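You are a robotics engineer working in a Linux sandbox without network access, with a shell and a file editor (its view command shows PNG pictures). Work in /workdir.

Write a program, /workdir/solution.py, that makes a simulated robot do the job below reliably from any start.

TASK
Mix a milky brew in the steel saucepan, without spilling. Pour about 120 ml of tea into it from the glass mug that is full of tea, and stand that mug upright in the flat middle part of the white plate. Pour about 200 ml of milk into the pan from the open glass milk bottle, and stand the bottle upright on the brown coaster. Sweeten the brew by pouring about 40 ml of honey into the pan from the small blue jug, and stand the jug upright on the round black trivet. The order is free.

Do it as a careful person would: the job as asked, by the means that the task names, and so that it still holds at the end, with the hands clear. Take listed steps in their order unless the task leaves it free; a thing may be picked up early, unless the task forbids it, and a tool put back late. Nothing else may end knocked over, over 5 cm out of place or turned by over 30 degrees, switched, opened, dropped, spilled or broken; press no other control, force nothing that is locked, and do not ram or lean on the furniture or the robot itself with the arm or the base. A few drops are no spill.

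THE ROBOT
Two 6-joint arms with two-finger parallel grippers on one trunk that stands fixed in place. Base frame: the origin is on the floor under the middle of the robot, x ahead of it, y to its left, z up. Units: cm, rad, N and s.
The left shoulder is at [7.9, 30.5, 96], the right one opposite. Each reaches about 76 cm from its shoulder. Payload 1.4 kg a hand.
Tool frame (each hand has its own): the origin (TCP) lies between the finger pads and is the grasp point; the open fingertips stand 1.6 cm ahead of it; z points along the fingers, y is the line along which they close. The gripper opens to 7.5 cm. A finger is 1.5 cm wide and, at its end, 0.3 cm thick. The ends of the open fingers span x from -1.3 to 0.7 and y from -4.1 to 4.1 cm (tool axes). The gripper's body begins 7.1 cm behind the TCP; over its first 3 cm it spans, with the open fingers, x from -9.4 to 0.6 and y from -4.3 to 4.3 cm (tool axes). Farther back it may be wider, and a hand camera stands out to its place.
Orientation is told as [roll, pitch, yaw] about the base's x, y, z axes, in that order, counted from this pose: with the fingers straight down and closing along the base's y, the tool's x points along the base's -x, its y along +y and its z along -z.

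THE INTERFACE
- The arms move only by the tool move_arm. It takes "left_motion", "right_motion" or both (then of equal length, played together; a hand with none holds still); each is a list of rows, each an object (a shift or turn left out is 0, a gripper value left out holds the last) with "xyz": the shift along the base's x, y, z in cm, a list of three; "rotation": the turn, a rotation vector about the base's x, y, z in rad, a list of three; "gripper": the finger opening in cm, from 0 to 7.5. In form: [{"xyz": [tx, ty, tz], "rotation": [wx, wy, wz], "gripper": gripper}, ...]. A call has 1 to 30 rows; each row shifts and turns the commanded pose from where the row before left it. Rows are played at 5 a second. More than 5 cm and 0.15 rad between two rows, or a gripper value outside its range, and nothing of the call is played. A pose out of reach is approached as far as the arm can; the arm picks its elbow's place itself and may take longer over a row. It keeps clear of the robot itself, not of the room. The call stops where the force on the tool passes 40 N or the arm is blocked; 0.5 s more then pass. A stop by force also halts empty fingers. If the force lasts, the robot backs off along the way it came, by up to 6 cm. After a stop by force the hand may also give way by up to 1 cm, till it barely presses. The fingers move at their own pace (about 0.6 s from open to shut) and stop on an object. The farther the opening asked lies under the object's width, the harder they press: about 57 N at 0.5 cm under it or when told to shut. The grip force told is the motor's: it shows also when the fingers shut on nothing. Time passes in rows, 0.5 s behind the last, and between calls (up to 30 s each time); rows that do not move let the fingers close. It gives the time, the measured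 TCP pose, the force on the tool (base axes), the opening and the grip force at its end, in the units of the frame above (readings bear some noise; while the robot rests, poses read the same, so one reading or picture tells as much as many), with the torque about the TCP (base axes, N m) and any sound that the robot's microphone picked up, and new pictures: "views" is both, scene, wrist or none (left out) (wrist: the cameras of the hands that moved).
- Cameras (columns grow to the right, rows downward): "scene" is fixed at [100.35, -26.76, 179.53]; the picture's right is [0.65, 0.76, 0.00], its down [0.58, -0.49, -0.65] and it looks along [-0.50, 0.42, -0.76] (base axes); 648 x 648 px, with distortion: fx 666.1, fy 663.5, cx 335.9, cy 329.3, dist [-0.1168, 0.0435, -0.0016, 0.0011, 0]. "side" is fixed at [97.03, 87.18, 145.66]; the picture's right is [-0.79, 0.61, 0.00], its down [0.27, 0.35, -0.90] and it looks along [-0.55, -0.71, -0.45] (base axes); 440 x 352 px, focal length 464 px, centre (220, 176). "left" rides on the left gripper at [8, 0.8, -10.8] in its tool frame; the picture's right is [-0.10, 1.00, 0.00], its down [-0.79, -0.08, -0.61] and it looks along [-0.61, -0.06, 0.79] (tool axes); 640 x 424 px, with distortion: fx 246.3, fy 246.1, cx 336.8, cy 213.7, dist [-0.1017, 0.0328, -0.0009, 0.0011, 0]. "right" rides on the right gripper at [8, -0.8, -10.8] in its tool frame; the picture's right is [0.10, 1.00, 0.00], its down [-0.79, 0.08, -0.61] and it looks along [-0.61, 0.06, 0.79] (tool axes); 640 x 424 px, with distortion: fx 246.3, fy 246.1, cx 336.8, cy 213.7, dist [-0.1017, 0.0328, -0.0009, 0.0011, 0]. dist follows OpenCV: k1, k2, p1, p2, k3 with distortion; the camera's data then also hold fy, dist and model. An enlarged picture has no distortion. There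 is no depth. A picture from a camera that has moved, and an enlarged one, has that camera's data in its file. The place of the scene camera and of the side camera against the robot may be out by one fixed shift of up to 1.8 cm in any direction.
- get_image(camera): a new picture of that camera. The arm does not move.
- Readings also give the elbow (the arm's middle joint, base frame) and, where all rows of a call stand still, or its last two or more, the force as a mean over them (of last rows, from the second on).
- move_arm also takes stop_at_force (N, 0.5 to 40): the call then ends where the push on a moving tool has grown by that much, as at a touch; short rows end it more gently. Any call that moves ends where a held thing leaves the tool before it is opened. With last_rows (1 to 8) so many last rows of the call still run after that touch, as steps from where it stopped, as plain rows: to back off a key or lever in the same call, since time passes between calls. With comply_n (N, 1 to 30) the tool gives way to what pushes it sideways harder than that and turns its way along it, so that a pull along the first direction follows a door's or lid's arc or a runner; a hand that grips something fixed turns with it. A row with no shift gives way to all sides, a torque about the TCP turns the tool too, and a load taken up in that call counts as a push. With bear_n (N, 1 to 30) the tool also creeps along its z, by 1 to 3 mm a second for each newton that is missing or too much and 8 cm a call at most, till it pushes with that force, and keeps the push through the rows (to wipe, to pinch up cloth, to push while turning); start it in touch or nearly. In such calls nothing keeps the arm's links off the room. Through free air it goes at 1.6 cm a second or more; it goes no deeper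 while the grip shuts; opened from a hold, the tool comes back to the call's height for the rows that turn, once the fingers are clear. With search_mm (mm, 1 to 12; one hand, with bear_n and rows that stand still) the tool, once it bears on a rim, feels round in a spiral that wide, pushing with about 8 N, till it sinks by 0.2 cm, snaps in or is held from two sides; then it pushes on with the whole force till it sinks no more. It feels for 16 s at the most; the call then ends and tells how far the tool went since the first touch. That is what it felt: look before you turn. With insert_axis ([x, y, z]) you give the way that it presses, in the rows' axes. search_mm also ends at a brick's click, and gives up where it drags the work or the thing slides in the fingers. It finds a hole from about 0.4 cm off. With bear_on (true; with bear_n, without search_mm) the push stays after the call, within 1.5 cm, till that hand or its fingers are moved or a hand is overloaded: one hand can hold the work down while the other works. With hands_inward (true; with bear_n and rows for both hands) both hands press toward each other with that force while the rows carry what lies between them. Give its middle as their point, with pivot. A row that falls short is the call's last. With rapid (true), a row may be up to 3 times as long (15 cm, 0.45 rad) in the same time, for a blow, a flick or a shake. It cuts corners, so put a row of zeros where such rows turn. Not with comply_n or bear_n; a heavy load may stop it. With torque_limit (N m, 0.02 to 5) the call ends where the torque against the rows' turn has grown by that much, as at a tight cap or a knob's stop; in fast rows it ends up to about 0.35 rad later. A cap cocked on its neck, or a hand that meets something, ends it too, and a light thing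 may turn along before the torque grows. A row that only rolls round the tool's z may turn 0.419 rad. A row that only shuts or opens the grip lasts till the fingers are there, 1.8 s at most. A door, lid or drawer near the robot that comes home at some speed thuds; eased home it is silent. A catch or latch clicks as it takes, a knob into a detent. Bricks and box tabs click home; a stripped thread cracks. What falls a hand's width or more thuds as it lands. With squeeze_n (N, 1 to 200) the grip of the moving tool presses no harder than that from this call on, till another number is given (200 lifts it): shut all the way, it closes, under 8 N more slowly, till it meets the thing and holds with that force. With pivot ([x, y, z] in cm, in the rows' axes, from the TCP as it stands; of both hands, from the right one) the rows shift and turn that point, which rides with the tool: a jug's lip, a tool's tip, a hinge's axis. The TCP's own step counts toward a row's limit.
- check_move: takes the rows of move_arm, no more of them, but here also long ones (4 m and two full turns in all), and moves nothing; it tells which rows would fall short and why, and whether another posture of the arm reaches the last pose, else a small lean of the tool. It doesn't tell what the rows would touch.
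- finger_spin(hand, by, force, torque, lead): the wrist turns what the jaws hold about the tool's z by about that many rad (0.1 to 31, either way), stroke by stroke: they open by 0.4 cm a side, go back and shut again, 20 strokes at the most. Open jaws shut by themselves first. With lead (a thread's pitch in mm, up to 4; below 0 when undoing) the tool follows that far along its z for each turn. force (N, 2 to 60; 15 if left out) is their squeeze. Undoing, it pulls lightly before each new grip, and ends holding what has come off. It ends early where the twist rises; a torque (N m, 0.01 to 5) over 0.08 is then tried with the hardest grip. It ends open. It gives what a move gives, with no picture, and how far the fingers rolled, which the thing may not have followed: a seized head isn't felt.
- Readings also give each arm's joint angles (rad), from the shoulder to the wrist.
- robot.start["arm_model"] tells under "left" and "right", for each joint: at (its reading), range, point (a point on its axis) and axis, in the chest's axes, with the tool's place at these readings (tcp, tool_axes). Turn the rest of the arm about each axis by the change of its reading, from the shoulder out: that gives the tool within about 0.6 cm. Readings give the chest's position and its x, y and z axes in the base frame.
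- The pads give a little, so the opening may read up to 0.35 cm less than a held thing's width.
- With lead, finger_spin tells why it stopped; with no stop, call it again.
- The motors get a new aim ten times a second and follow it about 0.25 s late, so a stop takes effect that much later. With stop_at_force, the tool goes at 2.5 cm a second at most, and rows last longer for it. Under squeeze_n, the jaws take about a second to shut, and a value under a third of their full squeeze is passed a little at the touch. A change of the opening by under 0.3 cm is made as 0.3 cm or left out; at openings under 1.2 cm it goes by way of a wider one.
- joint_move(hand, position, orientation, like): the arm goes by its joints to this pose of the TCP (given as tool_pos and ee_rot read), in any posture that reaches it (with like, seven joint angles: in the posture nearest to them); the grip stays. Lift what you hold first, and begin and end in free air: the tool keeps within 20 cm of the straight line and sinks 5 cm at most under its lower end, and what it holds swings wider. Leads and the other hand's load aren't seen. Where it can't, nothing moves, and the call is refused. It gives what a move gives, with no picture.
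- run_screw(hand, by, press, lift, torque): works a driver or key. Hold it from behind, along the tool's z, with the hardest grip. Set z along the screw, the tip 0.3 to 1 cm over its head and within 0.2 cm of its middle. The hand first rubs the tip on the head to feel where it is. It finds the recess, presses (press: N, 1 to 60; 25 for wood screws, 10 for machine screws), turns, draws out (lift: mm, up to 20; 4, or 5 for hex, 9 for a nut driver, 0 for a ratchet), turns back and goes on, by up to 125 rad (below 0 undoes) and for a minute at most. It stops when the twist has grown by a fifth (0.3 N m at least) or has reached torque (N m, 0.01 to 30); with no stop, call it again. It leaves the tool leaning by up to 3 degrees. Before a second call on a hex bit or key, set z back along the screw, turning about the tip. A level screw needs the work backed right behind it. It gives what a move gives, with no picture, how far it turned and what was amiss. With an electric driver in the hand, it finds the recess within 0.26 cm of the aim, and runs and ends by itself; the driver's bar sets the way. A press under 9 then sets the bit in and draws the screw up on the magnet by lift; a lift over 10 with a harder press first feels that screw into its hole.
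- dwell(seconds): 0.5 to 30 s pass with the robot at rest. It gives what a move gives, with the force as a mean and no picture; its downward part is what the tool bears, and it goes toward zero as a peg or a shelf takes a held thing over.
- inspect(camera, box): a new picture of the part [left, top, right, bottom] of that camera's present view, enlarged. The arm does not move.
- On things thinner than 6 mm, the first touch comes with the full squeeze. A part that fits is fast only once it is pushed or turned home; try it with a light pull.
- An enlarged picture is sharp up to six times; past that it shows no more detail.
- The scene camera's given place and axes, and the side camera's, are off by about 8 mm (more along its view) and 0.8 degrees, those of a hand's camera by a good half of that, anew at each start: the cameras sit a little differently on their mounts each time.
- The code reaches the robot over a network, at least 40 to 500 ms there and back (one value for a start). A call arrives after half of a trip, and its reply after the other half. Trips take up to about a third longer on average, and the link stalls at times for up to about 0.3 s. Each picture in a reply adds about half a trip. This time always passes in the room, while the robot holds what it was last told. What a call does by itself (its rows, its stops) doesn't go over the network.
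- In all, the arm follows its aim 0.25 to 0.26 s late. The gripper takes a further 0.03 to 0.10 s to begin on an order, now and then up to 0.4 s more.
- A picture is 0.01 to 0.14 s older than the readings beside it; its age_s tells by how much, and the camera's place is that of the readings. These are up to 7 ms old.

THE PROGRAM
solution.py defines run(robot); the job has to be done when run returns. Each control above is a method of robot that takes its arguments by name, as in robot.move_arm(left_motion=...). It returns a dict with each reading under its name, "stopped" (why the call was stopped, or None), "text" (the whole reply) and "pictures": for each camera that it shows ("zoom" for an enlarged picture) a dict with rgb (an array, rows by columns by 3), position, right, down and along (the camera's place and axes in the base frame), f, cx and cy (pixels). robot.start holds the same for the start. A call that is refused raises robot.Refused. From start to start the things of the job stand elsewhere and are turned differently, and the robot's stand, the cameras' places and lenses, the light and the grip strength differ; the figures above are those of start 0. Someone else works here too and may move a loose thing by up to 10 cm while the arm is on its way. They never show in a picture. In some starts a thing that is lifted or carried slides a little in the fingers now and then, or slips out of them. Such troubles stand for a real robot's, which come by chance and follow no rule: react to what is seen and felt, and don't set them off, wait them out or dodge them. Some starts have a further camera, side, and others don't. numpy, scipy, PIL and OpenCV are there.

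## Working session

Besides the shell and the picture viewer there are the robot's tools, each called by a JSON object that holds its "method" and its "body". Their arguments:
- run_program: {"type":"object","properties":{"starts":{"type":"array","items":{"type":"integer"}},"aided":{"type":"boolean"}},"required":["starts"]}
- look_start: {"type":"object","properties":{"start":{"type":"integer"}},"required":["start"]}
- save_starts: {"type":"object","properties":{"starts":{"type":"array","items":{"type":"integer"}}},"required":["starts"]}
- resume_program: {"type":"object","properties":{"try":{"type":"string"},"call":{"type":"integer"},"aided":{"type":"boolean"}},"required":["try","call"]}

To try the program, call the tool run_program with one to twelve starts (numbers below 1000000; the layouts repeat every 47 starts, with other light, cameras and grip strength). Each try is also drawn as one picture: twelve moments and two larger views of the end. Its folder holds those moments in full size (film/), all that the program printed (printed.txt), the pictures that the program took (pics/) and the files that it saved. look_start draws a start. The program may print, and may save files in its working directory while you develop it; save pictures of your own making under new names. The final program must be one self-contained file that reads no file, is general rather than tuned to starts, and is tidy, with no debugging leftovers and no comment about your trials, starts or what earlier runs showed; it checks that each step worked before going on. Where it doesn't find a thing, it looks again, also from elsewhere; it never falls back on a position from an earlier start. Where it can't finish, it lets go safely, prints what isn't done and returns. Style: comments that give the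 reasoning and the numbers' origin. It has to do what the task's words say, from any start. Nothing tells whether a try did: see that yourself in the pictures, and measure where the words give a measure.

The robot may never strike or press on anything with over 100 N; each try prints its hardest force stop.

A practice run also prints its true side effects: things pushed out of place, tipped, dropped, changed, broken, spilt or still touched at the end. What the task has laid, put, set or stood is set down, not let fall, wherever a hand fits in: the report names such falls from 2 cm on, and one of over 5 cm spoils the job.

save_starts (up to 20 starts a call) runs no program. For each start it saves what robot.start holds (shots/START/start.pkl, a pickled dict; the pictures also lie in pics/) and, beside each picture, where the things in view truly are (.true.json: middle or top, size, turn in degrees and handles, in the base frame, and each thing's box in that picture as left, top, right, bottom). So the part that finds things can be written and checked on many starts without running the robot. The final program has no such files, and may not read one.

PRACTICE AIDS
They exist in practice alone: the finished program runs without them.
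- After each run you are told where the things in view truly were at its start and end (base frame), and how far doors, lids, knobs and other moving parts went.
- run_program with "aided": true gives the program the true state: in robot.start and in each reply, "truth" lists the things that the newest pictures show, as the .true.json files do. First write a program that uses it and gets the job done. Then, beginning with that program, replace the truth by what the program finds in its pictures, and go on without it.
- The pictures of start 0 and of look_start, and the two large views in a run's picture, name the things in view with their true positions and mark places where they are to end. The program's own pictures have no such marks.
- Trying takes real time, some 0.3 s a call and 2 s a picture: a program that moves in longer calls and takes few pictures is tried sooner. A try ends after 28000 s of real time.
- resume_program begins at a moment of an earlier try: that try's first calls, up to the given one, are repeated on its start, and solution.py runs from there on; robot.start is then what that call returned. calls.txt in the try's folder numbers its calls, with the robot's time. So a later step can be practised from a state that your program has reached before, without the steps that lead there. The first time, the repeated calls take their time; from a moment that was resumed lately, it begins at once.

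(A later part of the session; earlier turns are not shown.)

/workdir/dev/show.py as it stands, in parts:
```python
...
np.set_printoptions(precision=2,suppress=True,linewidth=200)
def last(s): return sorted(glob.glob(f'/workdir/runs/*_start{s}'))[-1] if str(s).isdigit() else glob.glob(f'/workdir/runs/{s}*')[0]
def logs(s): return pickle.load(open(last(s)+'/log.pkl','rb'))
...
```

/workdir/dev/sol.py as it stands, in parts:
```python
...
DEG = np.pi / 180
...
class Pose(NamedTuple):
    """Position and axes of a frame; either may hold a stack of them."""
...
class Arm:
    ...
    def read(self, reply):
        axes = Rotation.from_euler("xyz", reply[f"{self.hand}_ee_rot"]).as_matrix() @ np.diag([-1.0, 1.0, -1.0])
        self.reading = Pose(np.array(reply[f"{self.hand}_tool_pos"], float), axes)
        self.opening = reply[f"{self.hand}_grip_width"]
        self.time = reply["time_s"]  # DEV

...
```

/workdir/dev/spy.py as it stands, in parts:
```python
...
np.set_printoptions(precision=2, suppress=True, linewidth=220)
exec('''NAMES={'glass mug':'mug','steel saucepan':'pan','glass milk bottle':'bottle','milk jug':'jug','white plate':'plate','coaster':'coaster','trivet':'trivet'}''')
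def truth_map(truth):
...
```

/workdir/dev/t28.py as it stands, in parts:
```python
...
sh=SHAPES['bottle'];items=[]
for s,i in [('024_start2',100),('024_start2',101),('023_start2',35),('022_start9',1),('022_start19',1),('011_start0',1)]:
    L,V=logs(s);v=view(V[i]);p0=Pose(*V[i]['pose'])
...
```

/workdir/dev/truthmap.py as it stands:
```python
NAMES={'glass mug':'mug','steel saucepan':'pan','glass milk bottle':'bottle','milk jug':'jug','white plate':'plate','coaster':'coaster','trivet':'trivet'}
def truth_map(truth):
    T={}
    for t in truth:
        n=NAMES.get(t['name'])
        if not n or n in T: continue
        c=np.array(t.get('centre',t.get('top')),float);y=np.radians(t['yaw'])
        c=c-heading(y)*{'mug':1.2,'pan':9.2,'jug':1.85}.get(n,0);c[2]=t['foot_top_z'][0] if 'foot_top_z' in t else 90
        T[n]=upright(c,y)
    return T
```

```bash
cd /workdir/runs; cat > /workdir/dev/ctx.sh <<'E'
#!/bin/bash
# ctx.sh run pattern before after [nth]
f=$(ls -d /workdir/runs/*$1 | tail -1)/out.txt; n=$(grep -n "$2" $f | sed -n "${5:-1}p" | cut -d: -f1)
sed -n "$((n-$3)),$((n+$4))p" $f | sed 's/stopped in row/STOP/; s/; the commanded.*//; s/  */ /g' | cut -c1-${W:-135}
E
chmod +x /workdir/dev/ctx.sh; C=/workdir/dev/ctx.sh; $C 027_start0 "^Trouble" 8 2 1; echo; $C 027_start0 "^Trouble" 17 3 2; echo; $C 027_start8 "^Trouble" 12 16 1
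```

```text
hold jug [0. 0. 0.03] [ 0.08 -0.07 -0.69] [0.94 0.91] 5.99
 #54 t=87.4 left n=5 [39.6 21.26 98.79] F [ 5.8 -1.8 -1. ] w 5.99 56.7 
 #55 t=90.3 left n=10 [ 39.69 21.36 102.42] F [ 6.4 -2.2 -0.7] w 5.99 57.0 
hold jug [-0.1 -0.03 0.16] [ 0.51 -0.19 -0.94] [0.97 0.95] 5.99
hold jug [-0.1 -0.03 0.16] [ 0.51 -0.19 -0.94] [0.97 0.97] 5.99
pour jug 1.72
travel (-0.0, 2.5, 3.7) 3
 #58 t=93.7 left n=18 [ 40.39 22.66 104.8 ] F [-0.7 -0.3 -0.5] w 0.0 32.5 STOP 5 (left hand): the held thing left the tool
Trouble: the left arm was stopped: STOP 5 (left hand): the held thing left the tool
 #59 t=95.8 left n=4 [ 40.39 22.66 104.8 ] F [0.1 0.8 0. ] w 7.48 0.1 
 #60 t=98.9 left n=11 [ 34.69 18.77 106.44] F [2.7 0.2 0.3] w 7.48 0.0 

 #100 t=171.0 left n=4 [39.87 21.73 99.05] F [-5.6 -0.1 -2.6] w 7.48 0.0 
 #101 t=172.7 left n=4 [39.8 21.75 98.89] F [ 1.9 -0.6 0.7] w 7.48 0.1 
 #102 t=174.2 left n=4 [39.73 21.71 98.87] F [2.2 0.6 0.8] w 7.48 0.0 
home [-0.05 -0.18 -0.18] [-0.01 -0.21] 0.76
 #104 t=176.4 left n=4 [39.51 21.67 98.59] F [4.8 0.2 1. ] w 7.48 0.1 
 #105 t=178.0 left n=4 [39.62 21.53 98.72] F [ 1. 1.1 -1.6] w 7.48 0.0 
 #106 t=179.8 left n=4 [39.69 21.54 98.78] F [ 0.6 -0.5 -0.7] w 5.99 56.9 
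shut jug 5.99
hold jug [-0.01 -0.01 -0.01] [ 0.06 -0.18 1.41] [0.86 0.81] 5.99
 #108 t=181.9 left n=4 [39.7 21.53 98.81] F [ 0.9 -1.2 -1.1] w 5.99 56.2 
 #109 t=184.7 left n=10 [ 39.73 21.55 102.27] F [ 0.9 -0.2 -4.2] w 5.99 56.4 
hold jug [-0.07 0.03 0.02] [-0.06 -0.43 2.45] [0.89 0.89] 5.99
hold jug [-0.07 0.03 0.02] [-0.06 -0.43 2.45] [0.88 0.89] 5.99
pour jug 1.72
travel (0.1, 2.8, 0.5) 3
 #112 t=188.5 left n=9 [ 32.95 23.2 106.81] F [ 5.6 -1.8 0.9] w 5.96 54.8 
 #114 t=192.8 left n=16 [ 47.8 26.21 112.87] F [ 0.6 0.5 -0.8] w 0.0 41.8 STOP 14 (left hand): the held thing left the tool
Trouble: the left arm was stopped: STOP 14 (left hand): the held thing left the tool
travel (-0.5, 3.0, 5.0) 1
 #115 t=195.9 left n=11 [ 29.84 26.83 113.69] F [ 0. -0.6 -0.5] w 0.0 42.5 
 #116 t=200.3 left n=18 [ 11.34 49.62 100.19] F [ 0.9 -1.1 1.2] w 0.0 42.2 

 #268 t=457.8 right n=7 [ 37.45 12.78 101.92] F [-2.8 -4.8 -1.2] w 7.5 0.1 
 #269 t=459.4 right n=4 [ 37.49 12.87 102.02] F [-2.9 -4.6 -2. ] w 7.5 0.1 
home [-0.08 -0. -0.05] [-0.51 -0.1 ] 0.63
 #271 t=462.2 right n=7 [ 40.8 13.8 100.84] F [-3. -5.5 -1.8] w 7.5 0.0 
home [ 0.18 0.02 -0.26] [0.27 0.47] 0.81
 #273 t=464.3 right n=4 [ 40.9 13.93 100.72] F [-2.6 -4.5 -0.7] w 7.5 0.1 
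 #274 t=465.9 right n=4 [ 41.17 14.03 100.44] F [-4.4 -6.6 -2.3] w 7.5 0.0 
 #275 t=467.7 right n=4 [ 41.21 13.97 100.49] F [-2.1 -1.9 0.1] w 6.46 54.9 
shut bottle 6.46
hold bottle -0.06 [0.79 0.36] 6.46
 #277 t=471.4 right n=12 [ 41.29 14.09 100.74] F [ 0.5 0.1 -7.1] w 6.46 55.2 
 #278 t=473.9 right n=8 [ 42.19 14.79 108.3 ] F [ 0. -0.3 0.4] w 3.52 54.6 STOP 7 (right hand): the held thing left the tool
Trouble: the right arm was stopped: STOP 7 (right hand): the held thing left the tool
hold bottle -0.06 [0.13 0.09] 3.52
pour bottle 1.18
travel (-0.5, 3.0, 4.5) 2
 #280 t=476.6 right n=6 [ 41.44 14.17 108.36] F [-2.2 -5.7 -3.1] w 3.5 54.4 
 #282 t=481.8 right n=19 [ 53.83 -4.01 108.04] F [4.1 7.6 0.5] w 3.47 52.0 
doubt pan scene 0.29 [-0.45 -0. -0. ] 0.86
 found (array([ 4.42, -4.13, 0. ]), 7) 0.44
Trouble: not where it was: pan
hold bottle -0.06 [0.11 0.06] 3.47
pour bottle 0.24
travel (-0.5, 3.0, 4.4) 1
 #290 t=491.8 right n=7 [ 56.97 -10.32 108.52] F [-8.2 -1.7 -5.7] w 3.47 52.0 
doubt pan scene 0.37 [ 1.17 -0.69 -0. ] 0.77
 found (array([ 3.64, -0.99, 0. ]), -10) 0.46
Trouble: not where it was: pan
hold bottle -0.06 [-0.14 -0.07] 3.47
```

```bash
cd /workdir/dev; export OMP_NUM_THREADS=1 OPENBLAS_NUM_THREADS=1; cat > th2.py <<'E'
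from show import *
exec(open('truthmap.py').read())
# true middle of a held thing in the tool frame, by call
def tool_of(r,h): return Pose(np.array(r[h+'_tool_pos']),Rotation.from_euler('xyz',r[h+'_ee_rot']).as_matrix()@np.diag([-1.,1,-1]))
L,V=logs(sys.argv[1]);n=sys.argv[2];h=sys.argv[3];a,b=map(int,sys.argv[4:6])
for i in range(a-1,b):
    k,kw,r=L[i];t=[t for t in r.get('truth') or [] if NAMES.get(t['name'])==n]
    if t:
        T=tool_of(r,h);t=t[0];print(i+1,k,r['time_s'],'w',r[h+'_grip_width'],'mid',t['centre'],'tool',(np.array(t['centre'])-T.p)@T.R,'tilt',t['tilt'],'yaw',t['yaw'],'pitch',round(np.degrees(np.arcsin(-T.R[2,2]))))
E
python3 th2.py 027_start0 jug left 52 64; python3 th2.py 027_start0 jug left 106 120;  python3 th2.py 027_start8 bottle right 275 284; ./ctx.sh 026_start0 "left the tool" 14 0 1
```

```text
52 move_arm 85.0 w 5.99 mid [40.3, 22.8, 95.0] tool [-0.93  0.36  3.98] tilt 0 yaw 63.0 pitch 80
106 move_arm 179.8 w 5.99 mid [40.7, 23.1, 95.0] tool [-1.54  0.35  3.91] tilt 0 yaw 57.0 pitch 86
275 move_arm 467.7 w 6.46 mid [40.3, 14.4, 99.4] tool [1.35 0.61 0.01] tilt 0 yaw 175.0 pitch 34
 #1151 t=1963.6 left n=15 [ 67.88 25. 108.9 ] F [ 5.9 -0.6 0.1] w 6.47 54.8 
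top mug 61.4 read 74.4
 #1152 t=1965.6 left n=6 [ 67.41 23.52 110.51] F [-2.2 0. -4.2] w 6.47 54.4 
 #1153 t=1968.4 left n=10 [ 67.62 22.73 108.85] F [ 1. 0.2 -1.4] w 6.47 54.5 
 #1154 t=1970.0 left n=4 [ 67.57 22.77 108.87] F [-5.2 0.3 -4.9] w 6.47 54.7 
 #1155 t=1971.6 left n=4 [ 67.58 22.78 108.88] F [-3.2 0.6 -5. ] w 6.47 54.4 
 #1156 t=1973.2 left n=4 [ 67.58 22.74 108.9 ] F [-1.7 0.9 -3.6] w 6.47 55.2 
 #1157 t=1974.7 left n=4 [ 67.59 22.6 108.91] F [-1. 1. -2.8] w 6.47 54.2 
hold mug -1.08 [0.23 0.29] 6.47
gauge mug 133 None [0.05 0.22]
mug 251 -> 118 bias 0.0
hold mug -1.08 [0.23 0.3 ] 6.47
put mug [ 45.75 -16.82 90.8 ] 2.19
travel room 2.7 3
 #1161 t=1980.1 left n=8 [ 62.39 23.02 111.3 ] F [-3.2 -0.4 -2.5] w 0.0 28.7 STOP 8 (left hand): the held thing left the toolTraceback (most recent call last):
  File "/workdir/dev/th2.py", line 9, in <module>
    T=tool_of(r,h);t=t[0];print(i+1,k,r['time_s'],'w',r[h+'_grip_width'],'mid',t['centre'],'tool',(np.array(t['centre'])-T.p)@T.R,'tilt',t['tilt'],'yaw',t['yaw'],'pitch',round(np.degrees(np.arcsin(-T.R[2,2]))))
  File "/workdir/dev/th2.py", line 4, in tool_of
    def tool_of(r,h): return Pose(np.array(r[h+'_tool_pos']),Rotation.from_euler('xyz',r[h+'_ee_rot']).as_matrix()@np.diag([-1.,1,-1]))
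                                           ~^^^^^^^^^^^^^^^
KeyError: 'left_tool_pos'
Traceback (most recent call last):
  File "/workdir/dev/th2.py", line 9, in <module>
    T=tool_of(r,h);t=t[0];print(i+1,k,r['time_s'],'w',r[h+'_grip_width'],'mid',t['centre'],'tool',(np.array(t['centre'])-T.p)@T.R,'tilt',t['tilt'],'yaw',t['yaw'],'pitch',round(np.degrees(np.arcsin(-T.R[2,2]))))
  File "/workdir/dev/th2.py", line 4, in tool_of
    def tool_of(r,h): return Pose(np.array(r[h+'_tool_pos']),Rotation.from_euler('xyz',r[h+'_ee_rot']).as_matrix()@np.diag([-1.,1,-1]))
                                           ~^^^^^^^^^^^^^^^
KeyError: 'left_tool_pos'
Traceback (most recent call last):
  File "/workdir/dev/th2.py", line 9, in <module>
    T=tool_of(r,h);t=t[0];print(i+1,k,r['time_s'],'w',r[h+'_grip_width'],'mid',t['centre'],'tool',(np.array(t['centre'])-T.p)@T.R,'tilt',t['tilt'],'yaw',t['yaw'],'pitch',round(np.degrees(np.arcsin(-T.R[2,2]))))
  File "/workdir/dev/th2.py", line 4, in tool_of
    def tool_of(r,h): return Pose(np.array(r[h+'_tool_pos']),Rotation.from_euler('xyz',r[h+'_ee_rot']).as_matrix()@np.diag([-1.,1,-1]))
                                           ~^^^^^^^^^^^^^^^
KeyError: 'right_tool_pos'
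```

```bash
cd /workdir/dev; export OMP_NUM_THREADS=1 OPENBLAS_NUM_THREADS=1; python3 - <<'E'
s=open('th2.py').read()
s=s[:s.index('for i in range')]+'''for i in range(b):
    k,kw,r=L[i];t=[t for t in r.get('truth') or [] if NAMES.get(t['name'])==n]
    if h+'_tool_pos' in r: T=tool_of(r,h);w=r[h+'_grip_width']
    if t and i>=a-1:
        t=t[0];print(i+1,k[:4],'w',w,'mid',t['centre'],'tool',(np.array(t['centre'])-T.p)@T.R,'tilt',t['tilt'],'yaw',t['yaw'],'pitch',round(np.degrees(np.arcsin(-T.R[2,2]))))
'''
open('th2.py','w').write(s)
E
python3 th2.py 027_start0 jug left 53 63; echo; python3 th2.py 027_start0 jug left 107 118; echo; python3 th2.py 027_start8 bottle right 276 284
```

```text
53 get_ w 5.99 mid [40.3, 22.8, 95.0] tool [-0.93  0.36  3.98] tilt 0 yaw 63.0 pitch 80
54 move w 5.99 mid [40.4, 22.8, 95.0] tool [-1.    0.38  4.03] tilt 0 yaw 63.0 pitch 80
55 move w 5.99 mid [40.9, 23.4, 99.1] tool [-0.96  0.33  3.95] tilt 11 yaw 64.0 pitch 69
56 get_ w 5.99 mid [40.9, 23.4, 99.1] tool [-0.96  0.33  3.95] tilt 11 yaw 64.0 pitch 69
57 get_ w 5.99 mid [40.9, 23.4, 99.1] tool [-0.96  0.33  3.95] tilt 11 yaw 64.0 pitch 69
58 move w 0.0 mid [40.7, 23.1, 95.0] tool [4.57 0.47 8.67] tilt 0 yaw 58.0 pitch 59
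59 move w 7.48 mid [40.7, 23.1, 95.0] tool [4.58 0.47 8.67] tilt 0 yaw 58.0 pitch 59
60 move w 7.48 mid [40.7, 23.1, 95.0] tool [-0.65  0.25 13.61] tilt 0 yaw 58.0 pitch 60
61 move w 7.48 mid [40.7, 23.1, 95.0] tool [ 0.18 -2.31 21.51] tilt 0 yaw 58.0 pitch 59
62 move w 7.48 mid [40.7, 23.1, 95.0] tool [ 16.05 -35.77   6.36] tilt 0 yaw 58.0 pitch 84
63 get_ w 7.48 mid [40.7, 23.1, 95.0] tool [ 16.05 -35.77   6.36] tilt 0 yaw 58.0 pitch 84

107 get_ w 5.99 mid [40.7, 23.1, 95.0] tool [-1.54  0.35  3.91] tilt 0 yaw 57.0 pitch 86
108 move w 5.99 mid [40.7, 23.1, 95.0] tool [-1.54  0.37  3.93] tilt 0 yaw 57.0 pitch 86
109 move w 5.99 mid [41.2, 23.5, 99.0] tool [-1.45  0.27  3.8 ] tilt 11 yaw 57.0 pitch 74
110 get_ w 5.99 mid [41.2, 23.5, 99.0] tool [-1.45  0.27  3.8 ] tilt 11 yaw 57.0 pitch 74
111 get_ w 5.99 mid [41.2, 23.5, 99.1] tool [-1.48  0.27  3.71] tilt 11 yaw 57.0 pitch 74
112 move w 5.96 mid [34.4, 25.0, 103.5] tool [-1.23  0.29  3.83] tilt 13 yaw 57.0 pitch 73
113 get_ w 5.96 mid [34.4, 25.0, 103.5] tool [-1.23  0.29  3.83] tilt 13 yaw 57.0 pitch 73
114 move w 0.0 mid [819.7, -2174.4, -6002.4] tool [ 3917.27 -2964.88  4324.29] tilt 97 yaw 125.0 pitch 38
115 move w 0.0 mid [819.7, -2174.4, -6002.4] tool [ 2262.72 -2222.62  5728.51] tilt 97 yaw 125.0 pitch 58
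116 move w 0.0 mid [819.7, -2174.4, -6002.4] tool [ 1319.72 -1480.22  6237.68] tilt 97 yaw 125.0 pitch 85
117 get_ w 0.0 mid [819.7, -2174.4, -6002.4] tool [ 1319.72 -1480.22  6237.68] tilt 97 yaw 125.0 pitch 85
118 insp w 0.0 mid [819.7, -2174.4, -6002.4] tool [ 1319.72 -1480.22  6237.68] tilt 97 yaw 125.0 pitch 85

276 get_ w 6.46 mid [40.3, 14.4, 99.4] tool [1.35 0.61 0.01] tilt 0 yaw 175.0 pitch 34
277 move w 6.46 mid [40.4, 14.4, 99.4] tool [1.56 0.47 0.12] tilt 0 yaw 175.0 pitch 34
278 move w 3.52 mid [40.1, 14.4, 99.5] tool [ 8.73 -1.03  2.17] tilt 2 yaw 174.0 pitch 27
279 get_ w 3.52 mid [40.1, 14.4, 99.5] tool [ 8.73 -1.03  2.17] tilt 2 yaw 174.0 pitch 27
280 move w 3.5 mid [39.4, 13.4, 99.6] tool [ 8.51 -0.89  2.87] tilt 5 yaw 174.0 pitch 32
281 get_ w 3.5 mid [39.4, 13.4, 99.6] tool [ 8.51 -0.89  2.87] tilt 5 yaw 174.0 pitch 32
282 move w 3.47 mid [49.6, -3.9, 99.7] tool [ 9.12 -0.02  2.07] tilt 12 yaw 162.0 pitch 40
283 get_ w 3.47 mid [49.6, -3.9, 99.7] tool [ 9.12 -0.02  2.07] tilt 12 yaw 162.0 pitch 40
284 insp w 3.47 mid [49.6, -3.9, 99.7] tool [ 9.12 -0.02  2.07] tilt 12 yaw 162.0 pitch 40
```

```bash
cd /workdir/dev; export OMP_NUM_THREADS=1 OPENBLAS_NUM_THREADS=1; cat > sl.py <<'E'
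from show import *
# opening by time in each hold
for s in sys.argv[1].split(','):
    L,V=logs(s);names={d['call']:d['name'] for d in V if d['tag']=='hold'};cur=None;out=[]
    for i,(k,kw,r) in enumerate(L):
        if k=='move_arm':
            h='left' if 'left_motion' in kw else 'right';w=r[h+'_grip_width'];g=kw[h+'_motion'][0].get('gripper')
            if g==0: cur=[names.get(i+2,'?')[0],r['time_s'],w,f'{w}',h]
            elif cur and h==cur[4]:
                if g or w<4: out.append(f"{cur[0]}[{cur[3]}{' LOST' if w<4 else ''} /{r['time_s']-cur[1]:.0f}s]");cur=None
                elif abs(w-cur[2])>0.035: cur[3]+=f" {w}@{r['time_s']-cur[1]:.0f}";cur[2]=w
    print(s[1:3]+'/'+s[9:],' '.join(out[:9]))
E
python3 sl.py 025_start0,025_start4,025_start6,025_start8,025_start10,026_start1,027_start0,027_start1,027_start4,027_start8,027_start10,027_start53
```

```text
25/0 j[5.96 /103s] j[6.08 /48s] m[7.11 6.92@61 /125s]
25/4 m[7.02 6.87@12 6.83@24 6.73@36 /73s] j[6.1 /32s] j[6.02 /80s] j[6.1 6.05@13 /38s] b[6.41 6.31@32 /136s]
25/6 j[6.11 /24s] j[6.0 /68s] j[6.13 /36s] m[7.1 /103s] b[6.26 5.81@58 /120s]
25/8 j[5.97 /70s] j[6.1 /39s] m[7.12 6.95@15 6.87@48 6.73@75 6.56@89 /92s] b[6.41 6.27@15 6.19@30 5.95@64 5.9@74 /120s]
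25/10 j[6.1 /22s] j[6.0 /93s] j[6.08 /32s] m[6.86 6.82@90 /93s] b[6.94 /87s] b[7.01 6.94@34 /35s] b[6.69 6.62@4 6.58@34 /36s]
26/1 j[5.98 /28s] j[5.98 /95s] j[6.08 /45s] m[7.04 7.0@151 /152s] m[6.8 /33s] b[6.48 /156s] b[6.53 /152s] b[6.34 /151s]
27/0 j[5.99 LOST /9s] j[5.99 LOST /13s] ?[0.0 /2s] m[6.94 /94s]
27/1 j[6.1 /28s] j[5.98 /68s] j[6.1 /32s] m[6.99 6.94@24 /130s] b[6.48 6.4@25 /104s]
27/4 j[6.04 5.92@7 /18s] j[5.98 /68s] j[6.14 /36s] m[7.07 7.0@49 6.89@77 /98s] b[6.54 6.34@6 6.21@36 5.9@62 /76s]
27/8 j[5.97 /82s] j[6.1 /37s] m[7.34 7.0@81 6.9@94 6.72@102 /120s] b[6.46 LOST /6s]
27/10 j[6.1 /28s] j[5.98 /68s] j[6.1 /32s] m[6.99 6.94@24 /130s] b[6.48 6.4@25 /104s]
27/53 j[6.1 /26s] j[5.99 /75s] j[6.1 /47s] m[7.08 /80s] b[6.61 /81s]
```

```bash
cd /workdir/dev; export OMP_NUM_THREADS=1 OPENBLAS_NUM_THREADS=1; sed -i "s|glob.glob(f'/workdir/runs/{s}\*')\[0\]|sorted(glob.glob(f'/workdir/runs/{s}*'))[0]|" show.py; ls ../runs/027_start0 ../runs/027_start0/film | head -30; ls ../runs/027_start0/pics | sed -n '28,60p' | tr '\n' ' '; python3 - <<'E'
from show import *
L,V=logs('027_start0');print(L[113][2]['text'][:900]);print([ (r['xyz'],r['rotation']) for r in L[113][1]['left_motion']][::3])
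E
```

```text
../runs/027_start0:
calls.txt
film
film.png
log.pkl
out.txt
pics
printed.txt
solution.py

../runs/027_start0/film:
00_0s.png
01_43s.png
02_113s.png
03_173s.png
04_270s.png
05_391s.png
06_481s.png
07_558s.png
08_620s.png
09_680s.png
10_766s.png
11_777s.png
017_zoom.png 018_zoom.json 018_zoom.png 022_left.json 022_left.png 023_right.json 023_right.png 025_side.json 025_side.png 026_zoom.json 026_zoom.png 027_zoom.json 027_zoom.png 028_zoom.json 028_zoom.png 029_zoom.json 029_zoom.png 030_zoom.json 030_zoom.png 032_zoom.json 032_zoom.png 033_zoom.json 033_zoom.png 034_zoom.json 034_zoom.png 035_zoom.json 035_zoom.png 036_zoom.json 036_zoom.png 037_zoom.json 037_zoom.png 038_zoom.json 038_zoom.png time_s: 192.8
left_tool_pos: [47.8, 26.21, 112.87]
left_ee_rot: [0.216, -0.88, -0.228]
left_contact_force: [0.6, 0.5, -0.8]
left_torque: [0.0, 0.02, 0.01]
left_grip_width: 0.0
left_grasp_force: 41.8
left_joint angles: [0.159, 0.023, 0.0, 1.428, 0.803, 1.731, -0.045]
left_elbow: [8.6, 29.61, 122.4]
right_tool_pos: [11.08, -49.63, 99.98]
right_ee_rot: [0.0, -0.005, -1.284]
right_contact_force: [0.0, 0.9, -0.8]
right_torque: [0.0, 0.02, 0.0]
right_grip_width: 7.5
right_grasp_force: 0.1
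right_joint angles: [-1.311, -0.098, 0.0, 1.838, 1.396, 1.571, -0.026]
right_elbow: [5.9, -29.4, 122.31]
left joints allow a turn about the tool's z of: [2.094, -2.094]
chest position: [0.0, -0.0, 96.01]
chest axes: [[1.0, 0.0, 0.0], [0.0, 1.0, 0.0], [0.0, 0.0, 1.0]]
heard: crash
stopped in row 14 (left hand): the held thing left the tool; the commanded pose is now the measured one
[([0.13, 0.13, 0.03], [0.0063, -0.0031, -0.013]), ([1.46, 0.41, 0.33], [0.0261, -0.0475, -0.0719]), ([1.4, 0.27, 0.49], [0.0291, -0.0466, -0.0727]), ([1.26, 0.15, 0.59], [0.0321, -0.0449, -0.0724]), ([1.07, 0.03, 0.63], [0.0357, -0.0427, -0.0721]), ([0.16, -0.0, 0.1], [0.0062, -0.007, -0.012])]
```

```bash
cd /workdir/dev; export OMP_NUM_THREADS=1 OPENBLAS_NUM_THREADS=1; sed -i "s|sorted(glob.glob(f'/workdir/runs/{s}\*'))\[0\]|sorted(glob.glob(f'/workdir/runs/{s}*'),key=len)[0]|" show.py; W=120; export W; grep "^map\|^errand" ../runs/027_start1/out.txt | tr -s ' ' | tr '\n' ';'; echo; ./ctx.sh 027_start1 "^Trouble" 7 7 1; echo; ./ctx.sh 027_start1 "^Trouble" 2 9 3; echo;  ./ctx.sh 027_start10 "^Trouble" 12 12 1; echo; ./ctx.sh 027_start53 "^Trouble" 9 1 1;  ./ctx.sh 027_start53 "^Trouble" 3 0 2; echo; ./ctx.sh 027_start0 "^Trouble" 8 0 4
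```

```text
map trivet [ 2.14 -0.55 0. ] -87;map plate [ 1.3 -1.3 0. ] 100;map pan [ 1.74 -0.39 0. ] 1;map jug [ 1.17 -0.65 0. ] -1;map bottle [1.68 1.79 0. ] -89;map coaster [1.48 0.58 0. ] 175;map mug [ 1.52 -0.74 0. ] -4;errand jug -0.38 left 8.4 False [39.83 -9.92 90. ];errand jug 0.11 right 8.9 True [39.83 -9.92 90. ];
 #126 t=195.6 right n=3 [ 57.24 6.55 108.69] F [ 5.4 2.9 -2.4] w 5.98 53.0 
hold jug [-0.25 0.03 0.39] [-0.83 -0.9 1.22] [0.94 0.94] 5.98
amber 69 68.7 0.22
 #128 t=197.4 right n=3 [ 57.18 6.47 109.12] F [ 5.2 3.1 -2. ] w 5.98 53.2 
hold jug [-0.26 0.03 0.46] [-0.85 -0.96 1.47] [0.95 0.94] 5.98
amber 71 70.6 0.49
 #130 t=200.9 right n=9 [ 56.4 5.85 108.82] F [ 0.7 -0.1 -1.1] w 5.98 53.5 STOP 9 (right hand): the arm was blocked
Trouble: the right arm was stopped: STOP 9 (right hand): the arm was blocked
 #131 t=206.9 right n=26 [ 47.53 -0.17 102.04] F [-5.8 -2.9 -6.6] w 5.98 52.8 stops so far: 1
hold jug [-0.24 0.01 0.16] [-0.62 -1.24 1.19] [0.8 0.63] 5.98
pour jug 0.95
travel (0.0, 3.0, -31.1) 1
 #133 t=210.7 right n=12 [ 51.78 2.89 110.04] F [9. 6. 3.5] w 5.98 52.9 stops so far: 1
doubt pan scene 0.34 [-0.95 0.02 0. ] 0.8
 found (array([-5.69, -2.25, 0. ]), 18) 0.35

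doubt coaster scene 0.65 [ 0.35 -0.25 0. ] 0.54
 found None 0.59
Trouble: not where it was: coaster
hold jug [-0.03 -0.11 0.11] [-0.39 -0.08 0.38] [1.01 0.91] 5.98
put jug [39.5 -9.95 90. ] 0.6
travel (0.3, 2.2, 1.1) 1
 #188 t=274.1 right n=18 [ 38.23 -6.86 100.93] F [ 2.5 0.7 -1.2] w 5.98 52.1 stops so far: 1
doubt coaster scene 0.88 [0.48 0.62 0. ] 0.69
 found (array([0.43, 0.71, 0. ]), 0) 0.82
 #191 t=276.9 right n=4 [ 38.05 -6.78 101.38] F [-0.2 -1.7 -4.4] w 5.98 53.2 stops so far: 1
 #192 t=278.4 right n=4 [ 37.96 -6.6 101.46] F [ 1.8 0.8 -2.7] w 5.98 52.8 stops so far: 1
 #193 t=279.9 right n=4 [ 37.88 -6.52 101.44] F [ 0.3 0.1 -2.7] w 5.98 52.9 stops so far: 1

load scene [0.29 0.44 0. ] [ 0.65 -2.51] [ 0.05 -0.3 ] 0.95
 #230 t=354.5 right n=6 [ 54.32 9.83 106.57] F [-2.1 -0.8 -7.2] w 6.96 56.1 
hold mug -0.12 [0.57 0.51] 6.96
gauge mug 205 205 [0.78 0.39]
 #233 t=359.0 right n=11 [ 55.75 6.74 109.1 ] F [ 3.5 2.4 -0.5] w 6.94 55.9 
 #234 t=360.4 right n=4 [ 55.7 6.88 108.75] F [-6.7 -7. -8.2] w 6.94 56.0 
hold mug -0.12 [0.38 0.26] 6.94
 #236 t=364.3 right n=15 [ 55.96 6.86 107.25] F [7.7 7.4 0.7] w 6.94 55.9 
top mug 60.5 read 60.4
 #237 t=366.2 right n=6 [ 55.45 8.06 107.16] F [ -8.7 -7.6 -11. ] w 6.94 56.1 
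 #238 t=368.4 right n=8 [ 54.13 9.98 106.36] F [ 4.6 4. -2.5] w 6.94 55.7 
 #239 t=370.5 right n=5 [ 53.81 9.58 105.94] F [-0.4 -0.3 -2.6] w 6.94 55.6 STOP 5 (right hand): the arm was blocked
Trouble: the right arm was stopped: STOP 5 (right hand): the arm was blocked
hold mug -0.06 [0.63 0.43] 6.94
pour mug 1.11
travel (0.0, -0.3, 4.3) 1
 #241 t=372.4 right n=5 [ 53.86 9.55 106.01] F [-2.5 -1.6 -4.7] w 6.94 55.5 stops so far: 1
 #243 t=374.4 right n=6 [ 53.9 9.56 106.56] F [-2.9 -0.6 -6.7] w 6.94 56.0 stops so far: 1
 #244 t=376.0 right n=5 [ 54.26 9.77 107.36] F [ 5.7 5.8 -2.9] w 6.94 55.8 stops so far: 1
 #245 t=377.4 right n=4 [ 54.19 9.73 107.76] F [ 4.9 2.8 -4. ] w 6.94 55.4 stops so far: 1
 #246 t=378.8 right n=4 [ 54.15 9.73 107.83] F [ 2.9 2.5 -4.7] w 6.94 55.1 stops so far: 1
hold mug -0.15 [0.53 0.37] 6.94
load scene [-0.31 0.27 0. ] [-0.05 -0. ] [0.52 0.37] 0.84
 #249 t=381.7 right n=9 [ 53.97 9.16 106.44] F [-3.9 -1. -4.3] w 6.94 55.0 stops so far: 1
hold mug -0.12 [0.57 0.52] 6.94

travel (-0.5, 3.0, 2.3) 3
 #186 t=273.3 right n=11 [ 37.6 13.44 112.22] F [ 3. 6.8 -1.1] w 6.1 57.6 
 #188 t=279.1 right n=24 [ 63.64 -2.92 114.96] F [0.8 2.1 1.9] w 6.08 56.9 
 #191 t=282.2 right n=10 [ 68.98 -0.42 104.37] F [-3.8 -2.8 -2.7] w 6.08 57.5 
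 #194 t=284.3 right n=5 [ 68.91 -0.57 100.33] F [ 6.3 2.8 -3.3] w 6.08 57.4 
 #195 t=286.1 right n=6 [ 68.7 -0.61 106.09] F [-5.1 -1.3 -1.8] w 6.08 57.4 
 #196 t=288.1 right n=6 [ 68.94 -0.5 102.29] F [ 5.7 3.8 -2.6] w 6.08 57.9 
 #197 t=289.5 right n=4 [ 68.91 -0.57 101.71] F [ 1.9 0.9 -2.6] w 6.08 56.8 
 #198 t=290.9 right n=4 [ 68.91 -0.57 101.71] F [ 2.7 0.8 -2.3] w 6.08 57.3 
Trouble: the right hand stays 1.8 cm short of its aim
hold jug [-0.09 0.09 0.11] [-0.15 -2.08 0.77] [1.01 0.97] 6.08
 #222 t=339.9 left n=17 [ 44.61 2.83 109.47] F [-5.6 11.4 -7.1] w 7.5 0.1 
doubt coaster scene 0.51 [-0.11 0.12 0. ] 0.67
 found None 0.48
Trouble: not where it was: coaster

 #508 t=760.2 left n=9 [ 55.05 47.67 112.45] F [-2.7 -0.4 -8.2] w 6.44 57.1 
 #510 t=765.3 left n=19 [ 57.79 25.93 113.62] F [ 7.1 -0.9 -3. ] w 6.44 57.0 
 #512 t=767.8 left n=5 [ 58.44 24.71 114.32] F [ 8.9 -3.8 2.7] w 6.44 56.4 
 #514 t=770.2 left n=5 [ 58.51 24.86 114.42] F [ 7.2 -2.5 0.8] w 6.44 56.8 
 #515 t=771.8 left n=4 [ 58.51 24.86 114.42] F [ 7.8 -2.1 1.3] w 6.44 56.9 
 #516 t=773.4 left n=4 [ 58.51 24.86 114.42] F [ 7.1 -2.6 1.8] w 6.44 56.3 
 #517 t=775.0 left n=4 [ 58.44 24.45 114.53] F [ 7.3 -2.1 -0.8] w 6.44 56.3 
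 #518 t=776.6 left n=4 [ 58.44 24.43 114.52] F [ 7.2 -1.5 -0.2] w 6.44 56.4 
Trouble: the left hand stays 1.6 cm short of its aim
```

```bash
cd /workdir/dev; export OMP_NUM_THREADS=1 OPENBLAS_NUM_THREADS=1; python3 - <<'E'
from show import *
for s,calls in (('027_start1',(128,130)),('027_start10',(237,238,239)),('027_start0',(514,518))):
    L,V=logs(s)
    for c in calls:
        k,kw,r=L[c-1];h='left' if 'left_motion' in kw else 'right';rows=kw[h+'_motion']
        print(s,c,np.array(r[h+'_joint angles']),np.array(r[h+'_torque']),'sum',np.sum([x.get('xyz',[0]*3) for x in rows],0),np.sum([x.get('rotation',[0]*3) for x in rows],0)/DEG,[(t['centre'],t['tilt'],t['yaw']) for t in r['truth'] if t['name'] in('steel saucepan','glass mug')],r['text'].split('chest axes')[1].split('\n',1)[1][:200] if r['stopped'] else '')
for s in ['027_start0','027_start1','027_start4','027_start8','027_start10','027_start53','024_start2']:
    L,V=logs(s);o={}
    for d in V:
        if d['tag']=='verify scene' and d['sure']>.75 and d['name'] not in o: o[d['name']]=round(d['pose'][0][2]-90,1)
    print(s,o,' '.join(l[4:].split(']')[0].replace('  ',' ')[:22] for l in open(last(s)+'/out.txt') if l.startswith(('map plate','map bottle'))))
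E
```

```text
027_start1 128 [ 0.65  0.5   0.    1.38 -0.14  1.62 -0.23] [-0.08  0.17  0.01] sum [-0.15 -0.1   0.42] [ 1.05 -1.77 -0.02] [([51.1, -14.1, 96.1], 0, -135.0), ([57.0, -4.0, 96.2], 0, -90.0)] 
027_start1 130 [ 0.65  0.46  0.    1.65 -0.57  1.64 -0.27] [-0.07  0.09  0.03] sum [-1.45 -0.92  2.59] [  8.32 -14.78  -0.29] [([51.1, -14.1, 96.1], 0, -135.0), ([57.0, -4.0, 96.2], 0, -90.0)] stops so far: 1
stopped in row 9 (right hand): the arm was blocked; the commanded pose is now the measured one
027_start10 237 [ 0.7   0.74  0.    0.77  0.61  1.64 -0.46] [ 0.04 -0.13  0.04] sum [-0.31  1.25  1.19] [29.18 15.58  4.06] [([55.1, 7.8, 105.5], 27, -136.0), ([57.0, 6.0, 96.2], 0, -90.0)] 
027_start10 238 [ 0.65  0.66  0.    1.    0.36  1.38 -0.05] [-0.08  0.02 -0.01] sum [-1.46  2.09 -0.28] [24.42 13.75  3.6 ] [([53.9, 9.6, 104.5], 3, -137.0), ([57.0, 6.0, 96.2], 0, -90.0)] 
027_start10 239 [ 0.64  0.65  0.    1.02  0.38  1.36 -0.05] [ 0.08 -0.14  0.03] sum [-0.08 -0.25  1.63] [ 1.44 -1.53  0.23] [([53.6, 9.1, 104.4], 4, -136.0), ([57.0, 5.8, 96.2], 0, -90.0)] stops so far: 1
stopped in row 5 (right hand): the arm was blocked; the commanded pose is now the measured one
027_start0 514 [0.22 0.86 0.   0.07 1.37 2.05 0.36] [0.04 0.03 0.01] sum [-0.46  0.17  0.98] [ 1.38 -1.35 -0.7 ] [([43.4, -15.6, 96.9], 0, 153.0), ([59.8, 15.8, 96.2], 0, -75.0)] 
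027_start0 518 [0.23 0.86 0.   0.07 1.36 2.07 0.36] [-0.01  0.05  0.  ] sum [0. 0. 0.] [0. 0. 0.] [([43.4, -15.6, 96.9], 0, 153.0), ([59.8, 15.8, 96.2], 0, -75.0)] 
027_start0 {'trivet': np.float64(-0.4), 'plate': np.float64(-0.1), 'pan': np.float64(1.0), 'jug': np.float64(0.1), 'bottle': np.float64(-0.5), 'coaster': np.float64(0.1), 'mug': np.float64(0.0)} plate [0.61 0.19 0.  bottle [0.06 0.61 0. 
027_start1 {'trivet': np.float64(1.0), 'plate': np.float64(1.2), 'pan': np.float64(1.5), 'jug': np.float64(0.6), 'bottle': np.float64(-0.3), 'coaster': np.float64(-0.4), 'mug': np.float64(0.3)} plate [ 1.3 -1.3 0.  bottle [1.68 1.79 0. 
027_start4 {'trivet': np.float64(-0.0), 'plate': np.float64(0.1), 'pan': np.float64(0.7), 'jug': np.float64(-0.1), 'bottle': np.float64(-0.8), 'coaster': np.float64(-0.2), 'mug': np.float64(0.4)} plate [ 0.4 -0.83 0.  bottle [0.69 0.37 0. 
027_start8 {'trivet': np.float64(-1.0), 'plate': np.float64(-0.5), 'pan': np.float64(-0.0), 'jug': np.float64(-0.2), 'bottle': np.float64(-0.9), 'coaster': np.float64(-0.2), 'mug': np.float64(-0.7)} plate [ 0.1 -0.12 0.  bottle [-0.23 -0.56 0.
027_start10 {'trivet': np.float64(-1.2), 'plate': np.float64(-1.1), 'pan': np.float64(0.1), 'jug': np.float64(-0.8), 'bottle': np.float64(-1.0), 'coaster': np.float64(-0.8), 'mug': np.float64(-0.8)} plate [-0.08 0.51 0.  bottle [-0.59 -0.57 0.
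027_start53 {'trivet': np.float64(-0.7), 'plate': np.float64(-1.1), 'pan': np.float64(-0.7), 'jug': np.float64(-1.1), 'bottle': np.float64(-1.5), 'coaster': np.float64(-0.5), 'mug': np.float64(-1.1)} plate [-0.4  0.13 0.  bottle [-0.62 -2.94 0.
024_start2 {'trivet': np.float64(0.1), 'plate': np.float64(0.4), 'pan': np.float64(1.6), 'jug': np.float64(0.7), 'bottle': np.float64(0.1), 'coaster': np.float64(0.2), 'mug': np.float64(0.1)} plate [0.44 0.35 0.  bottle [0.41 0.93 0. 
```

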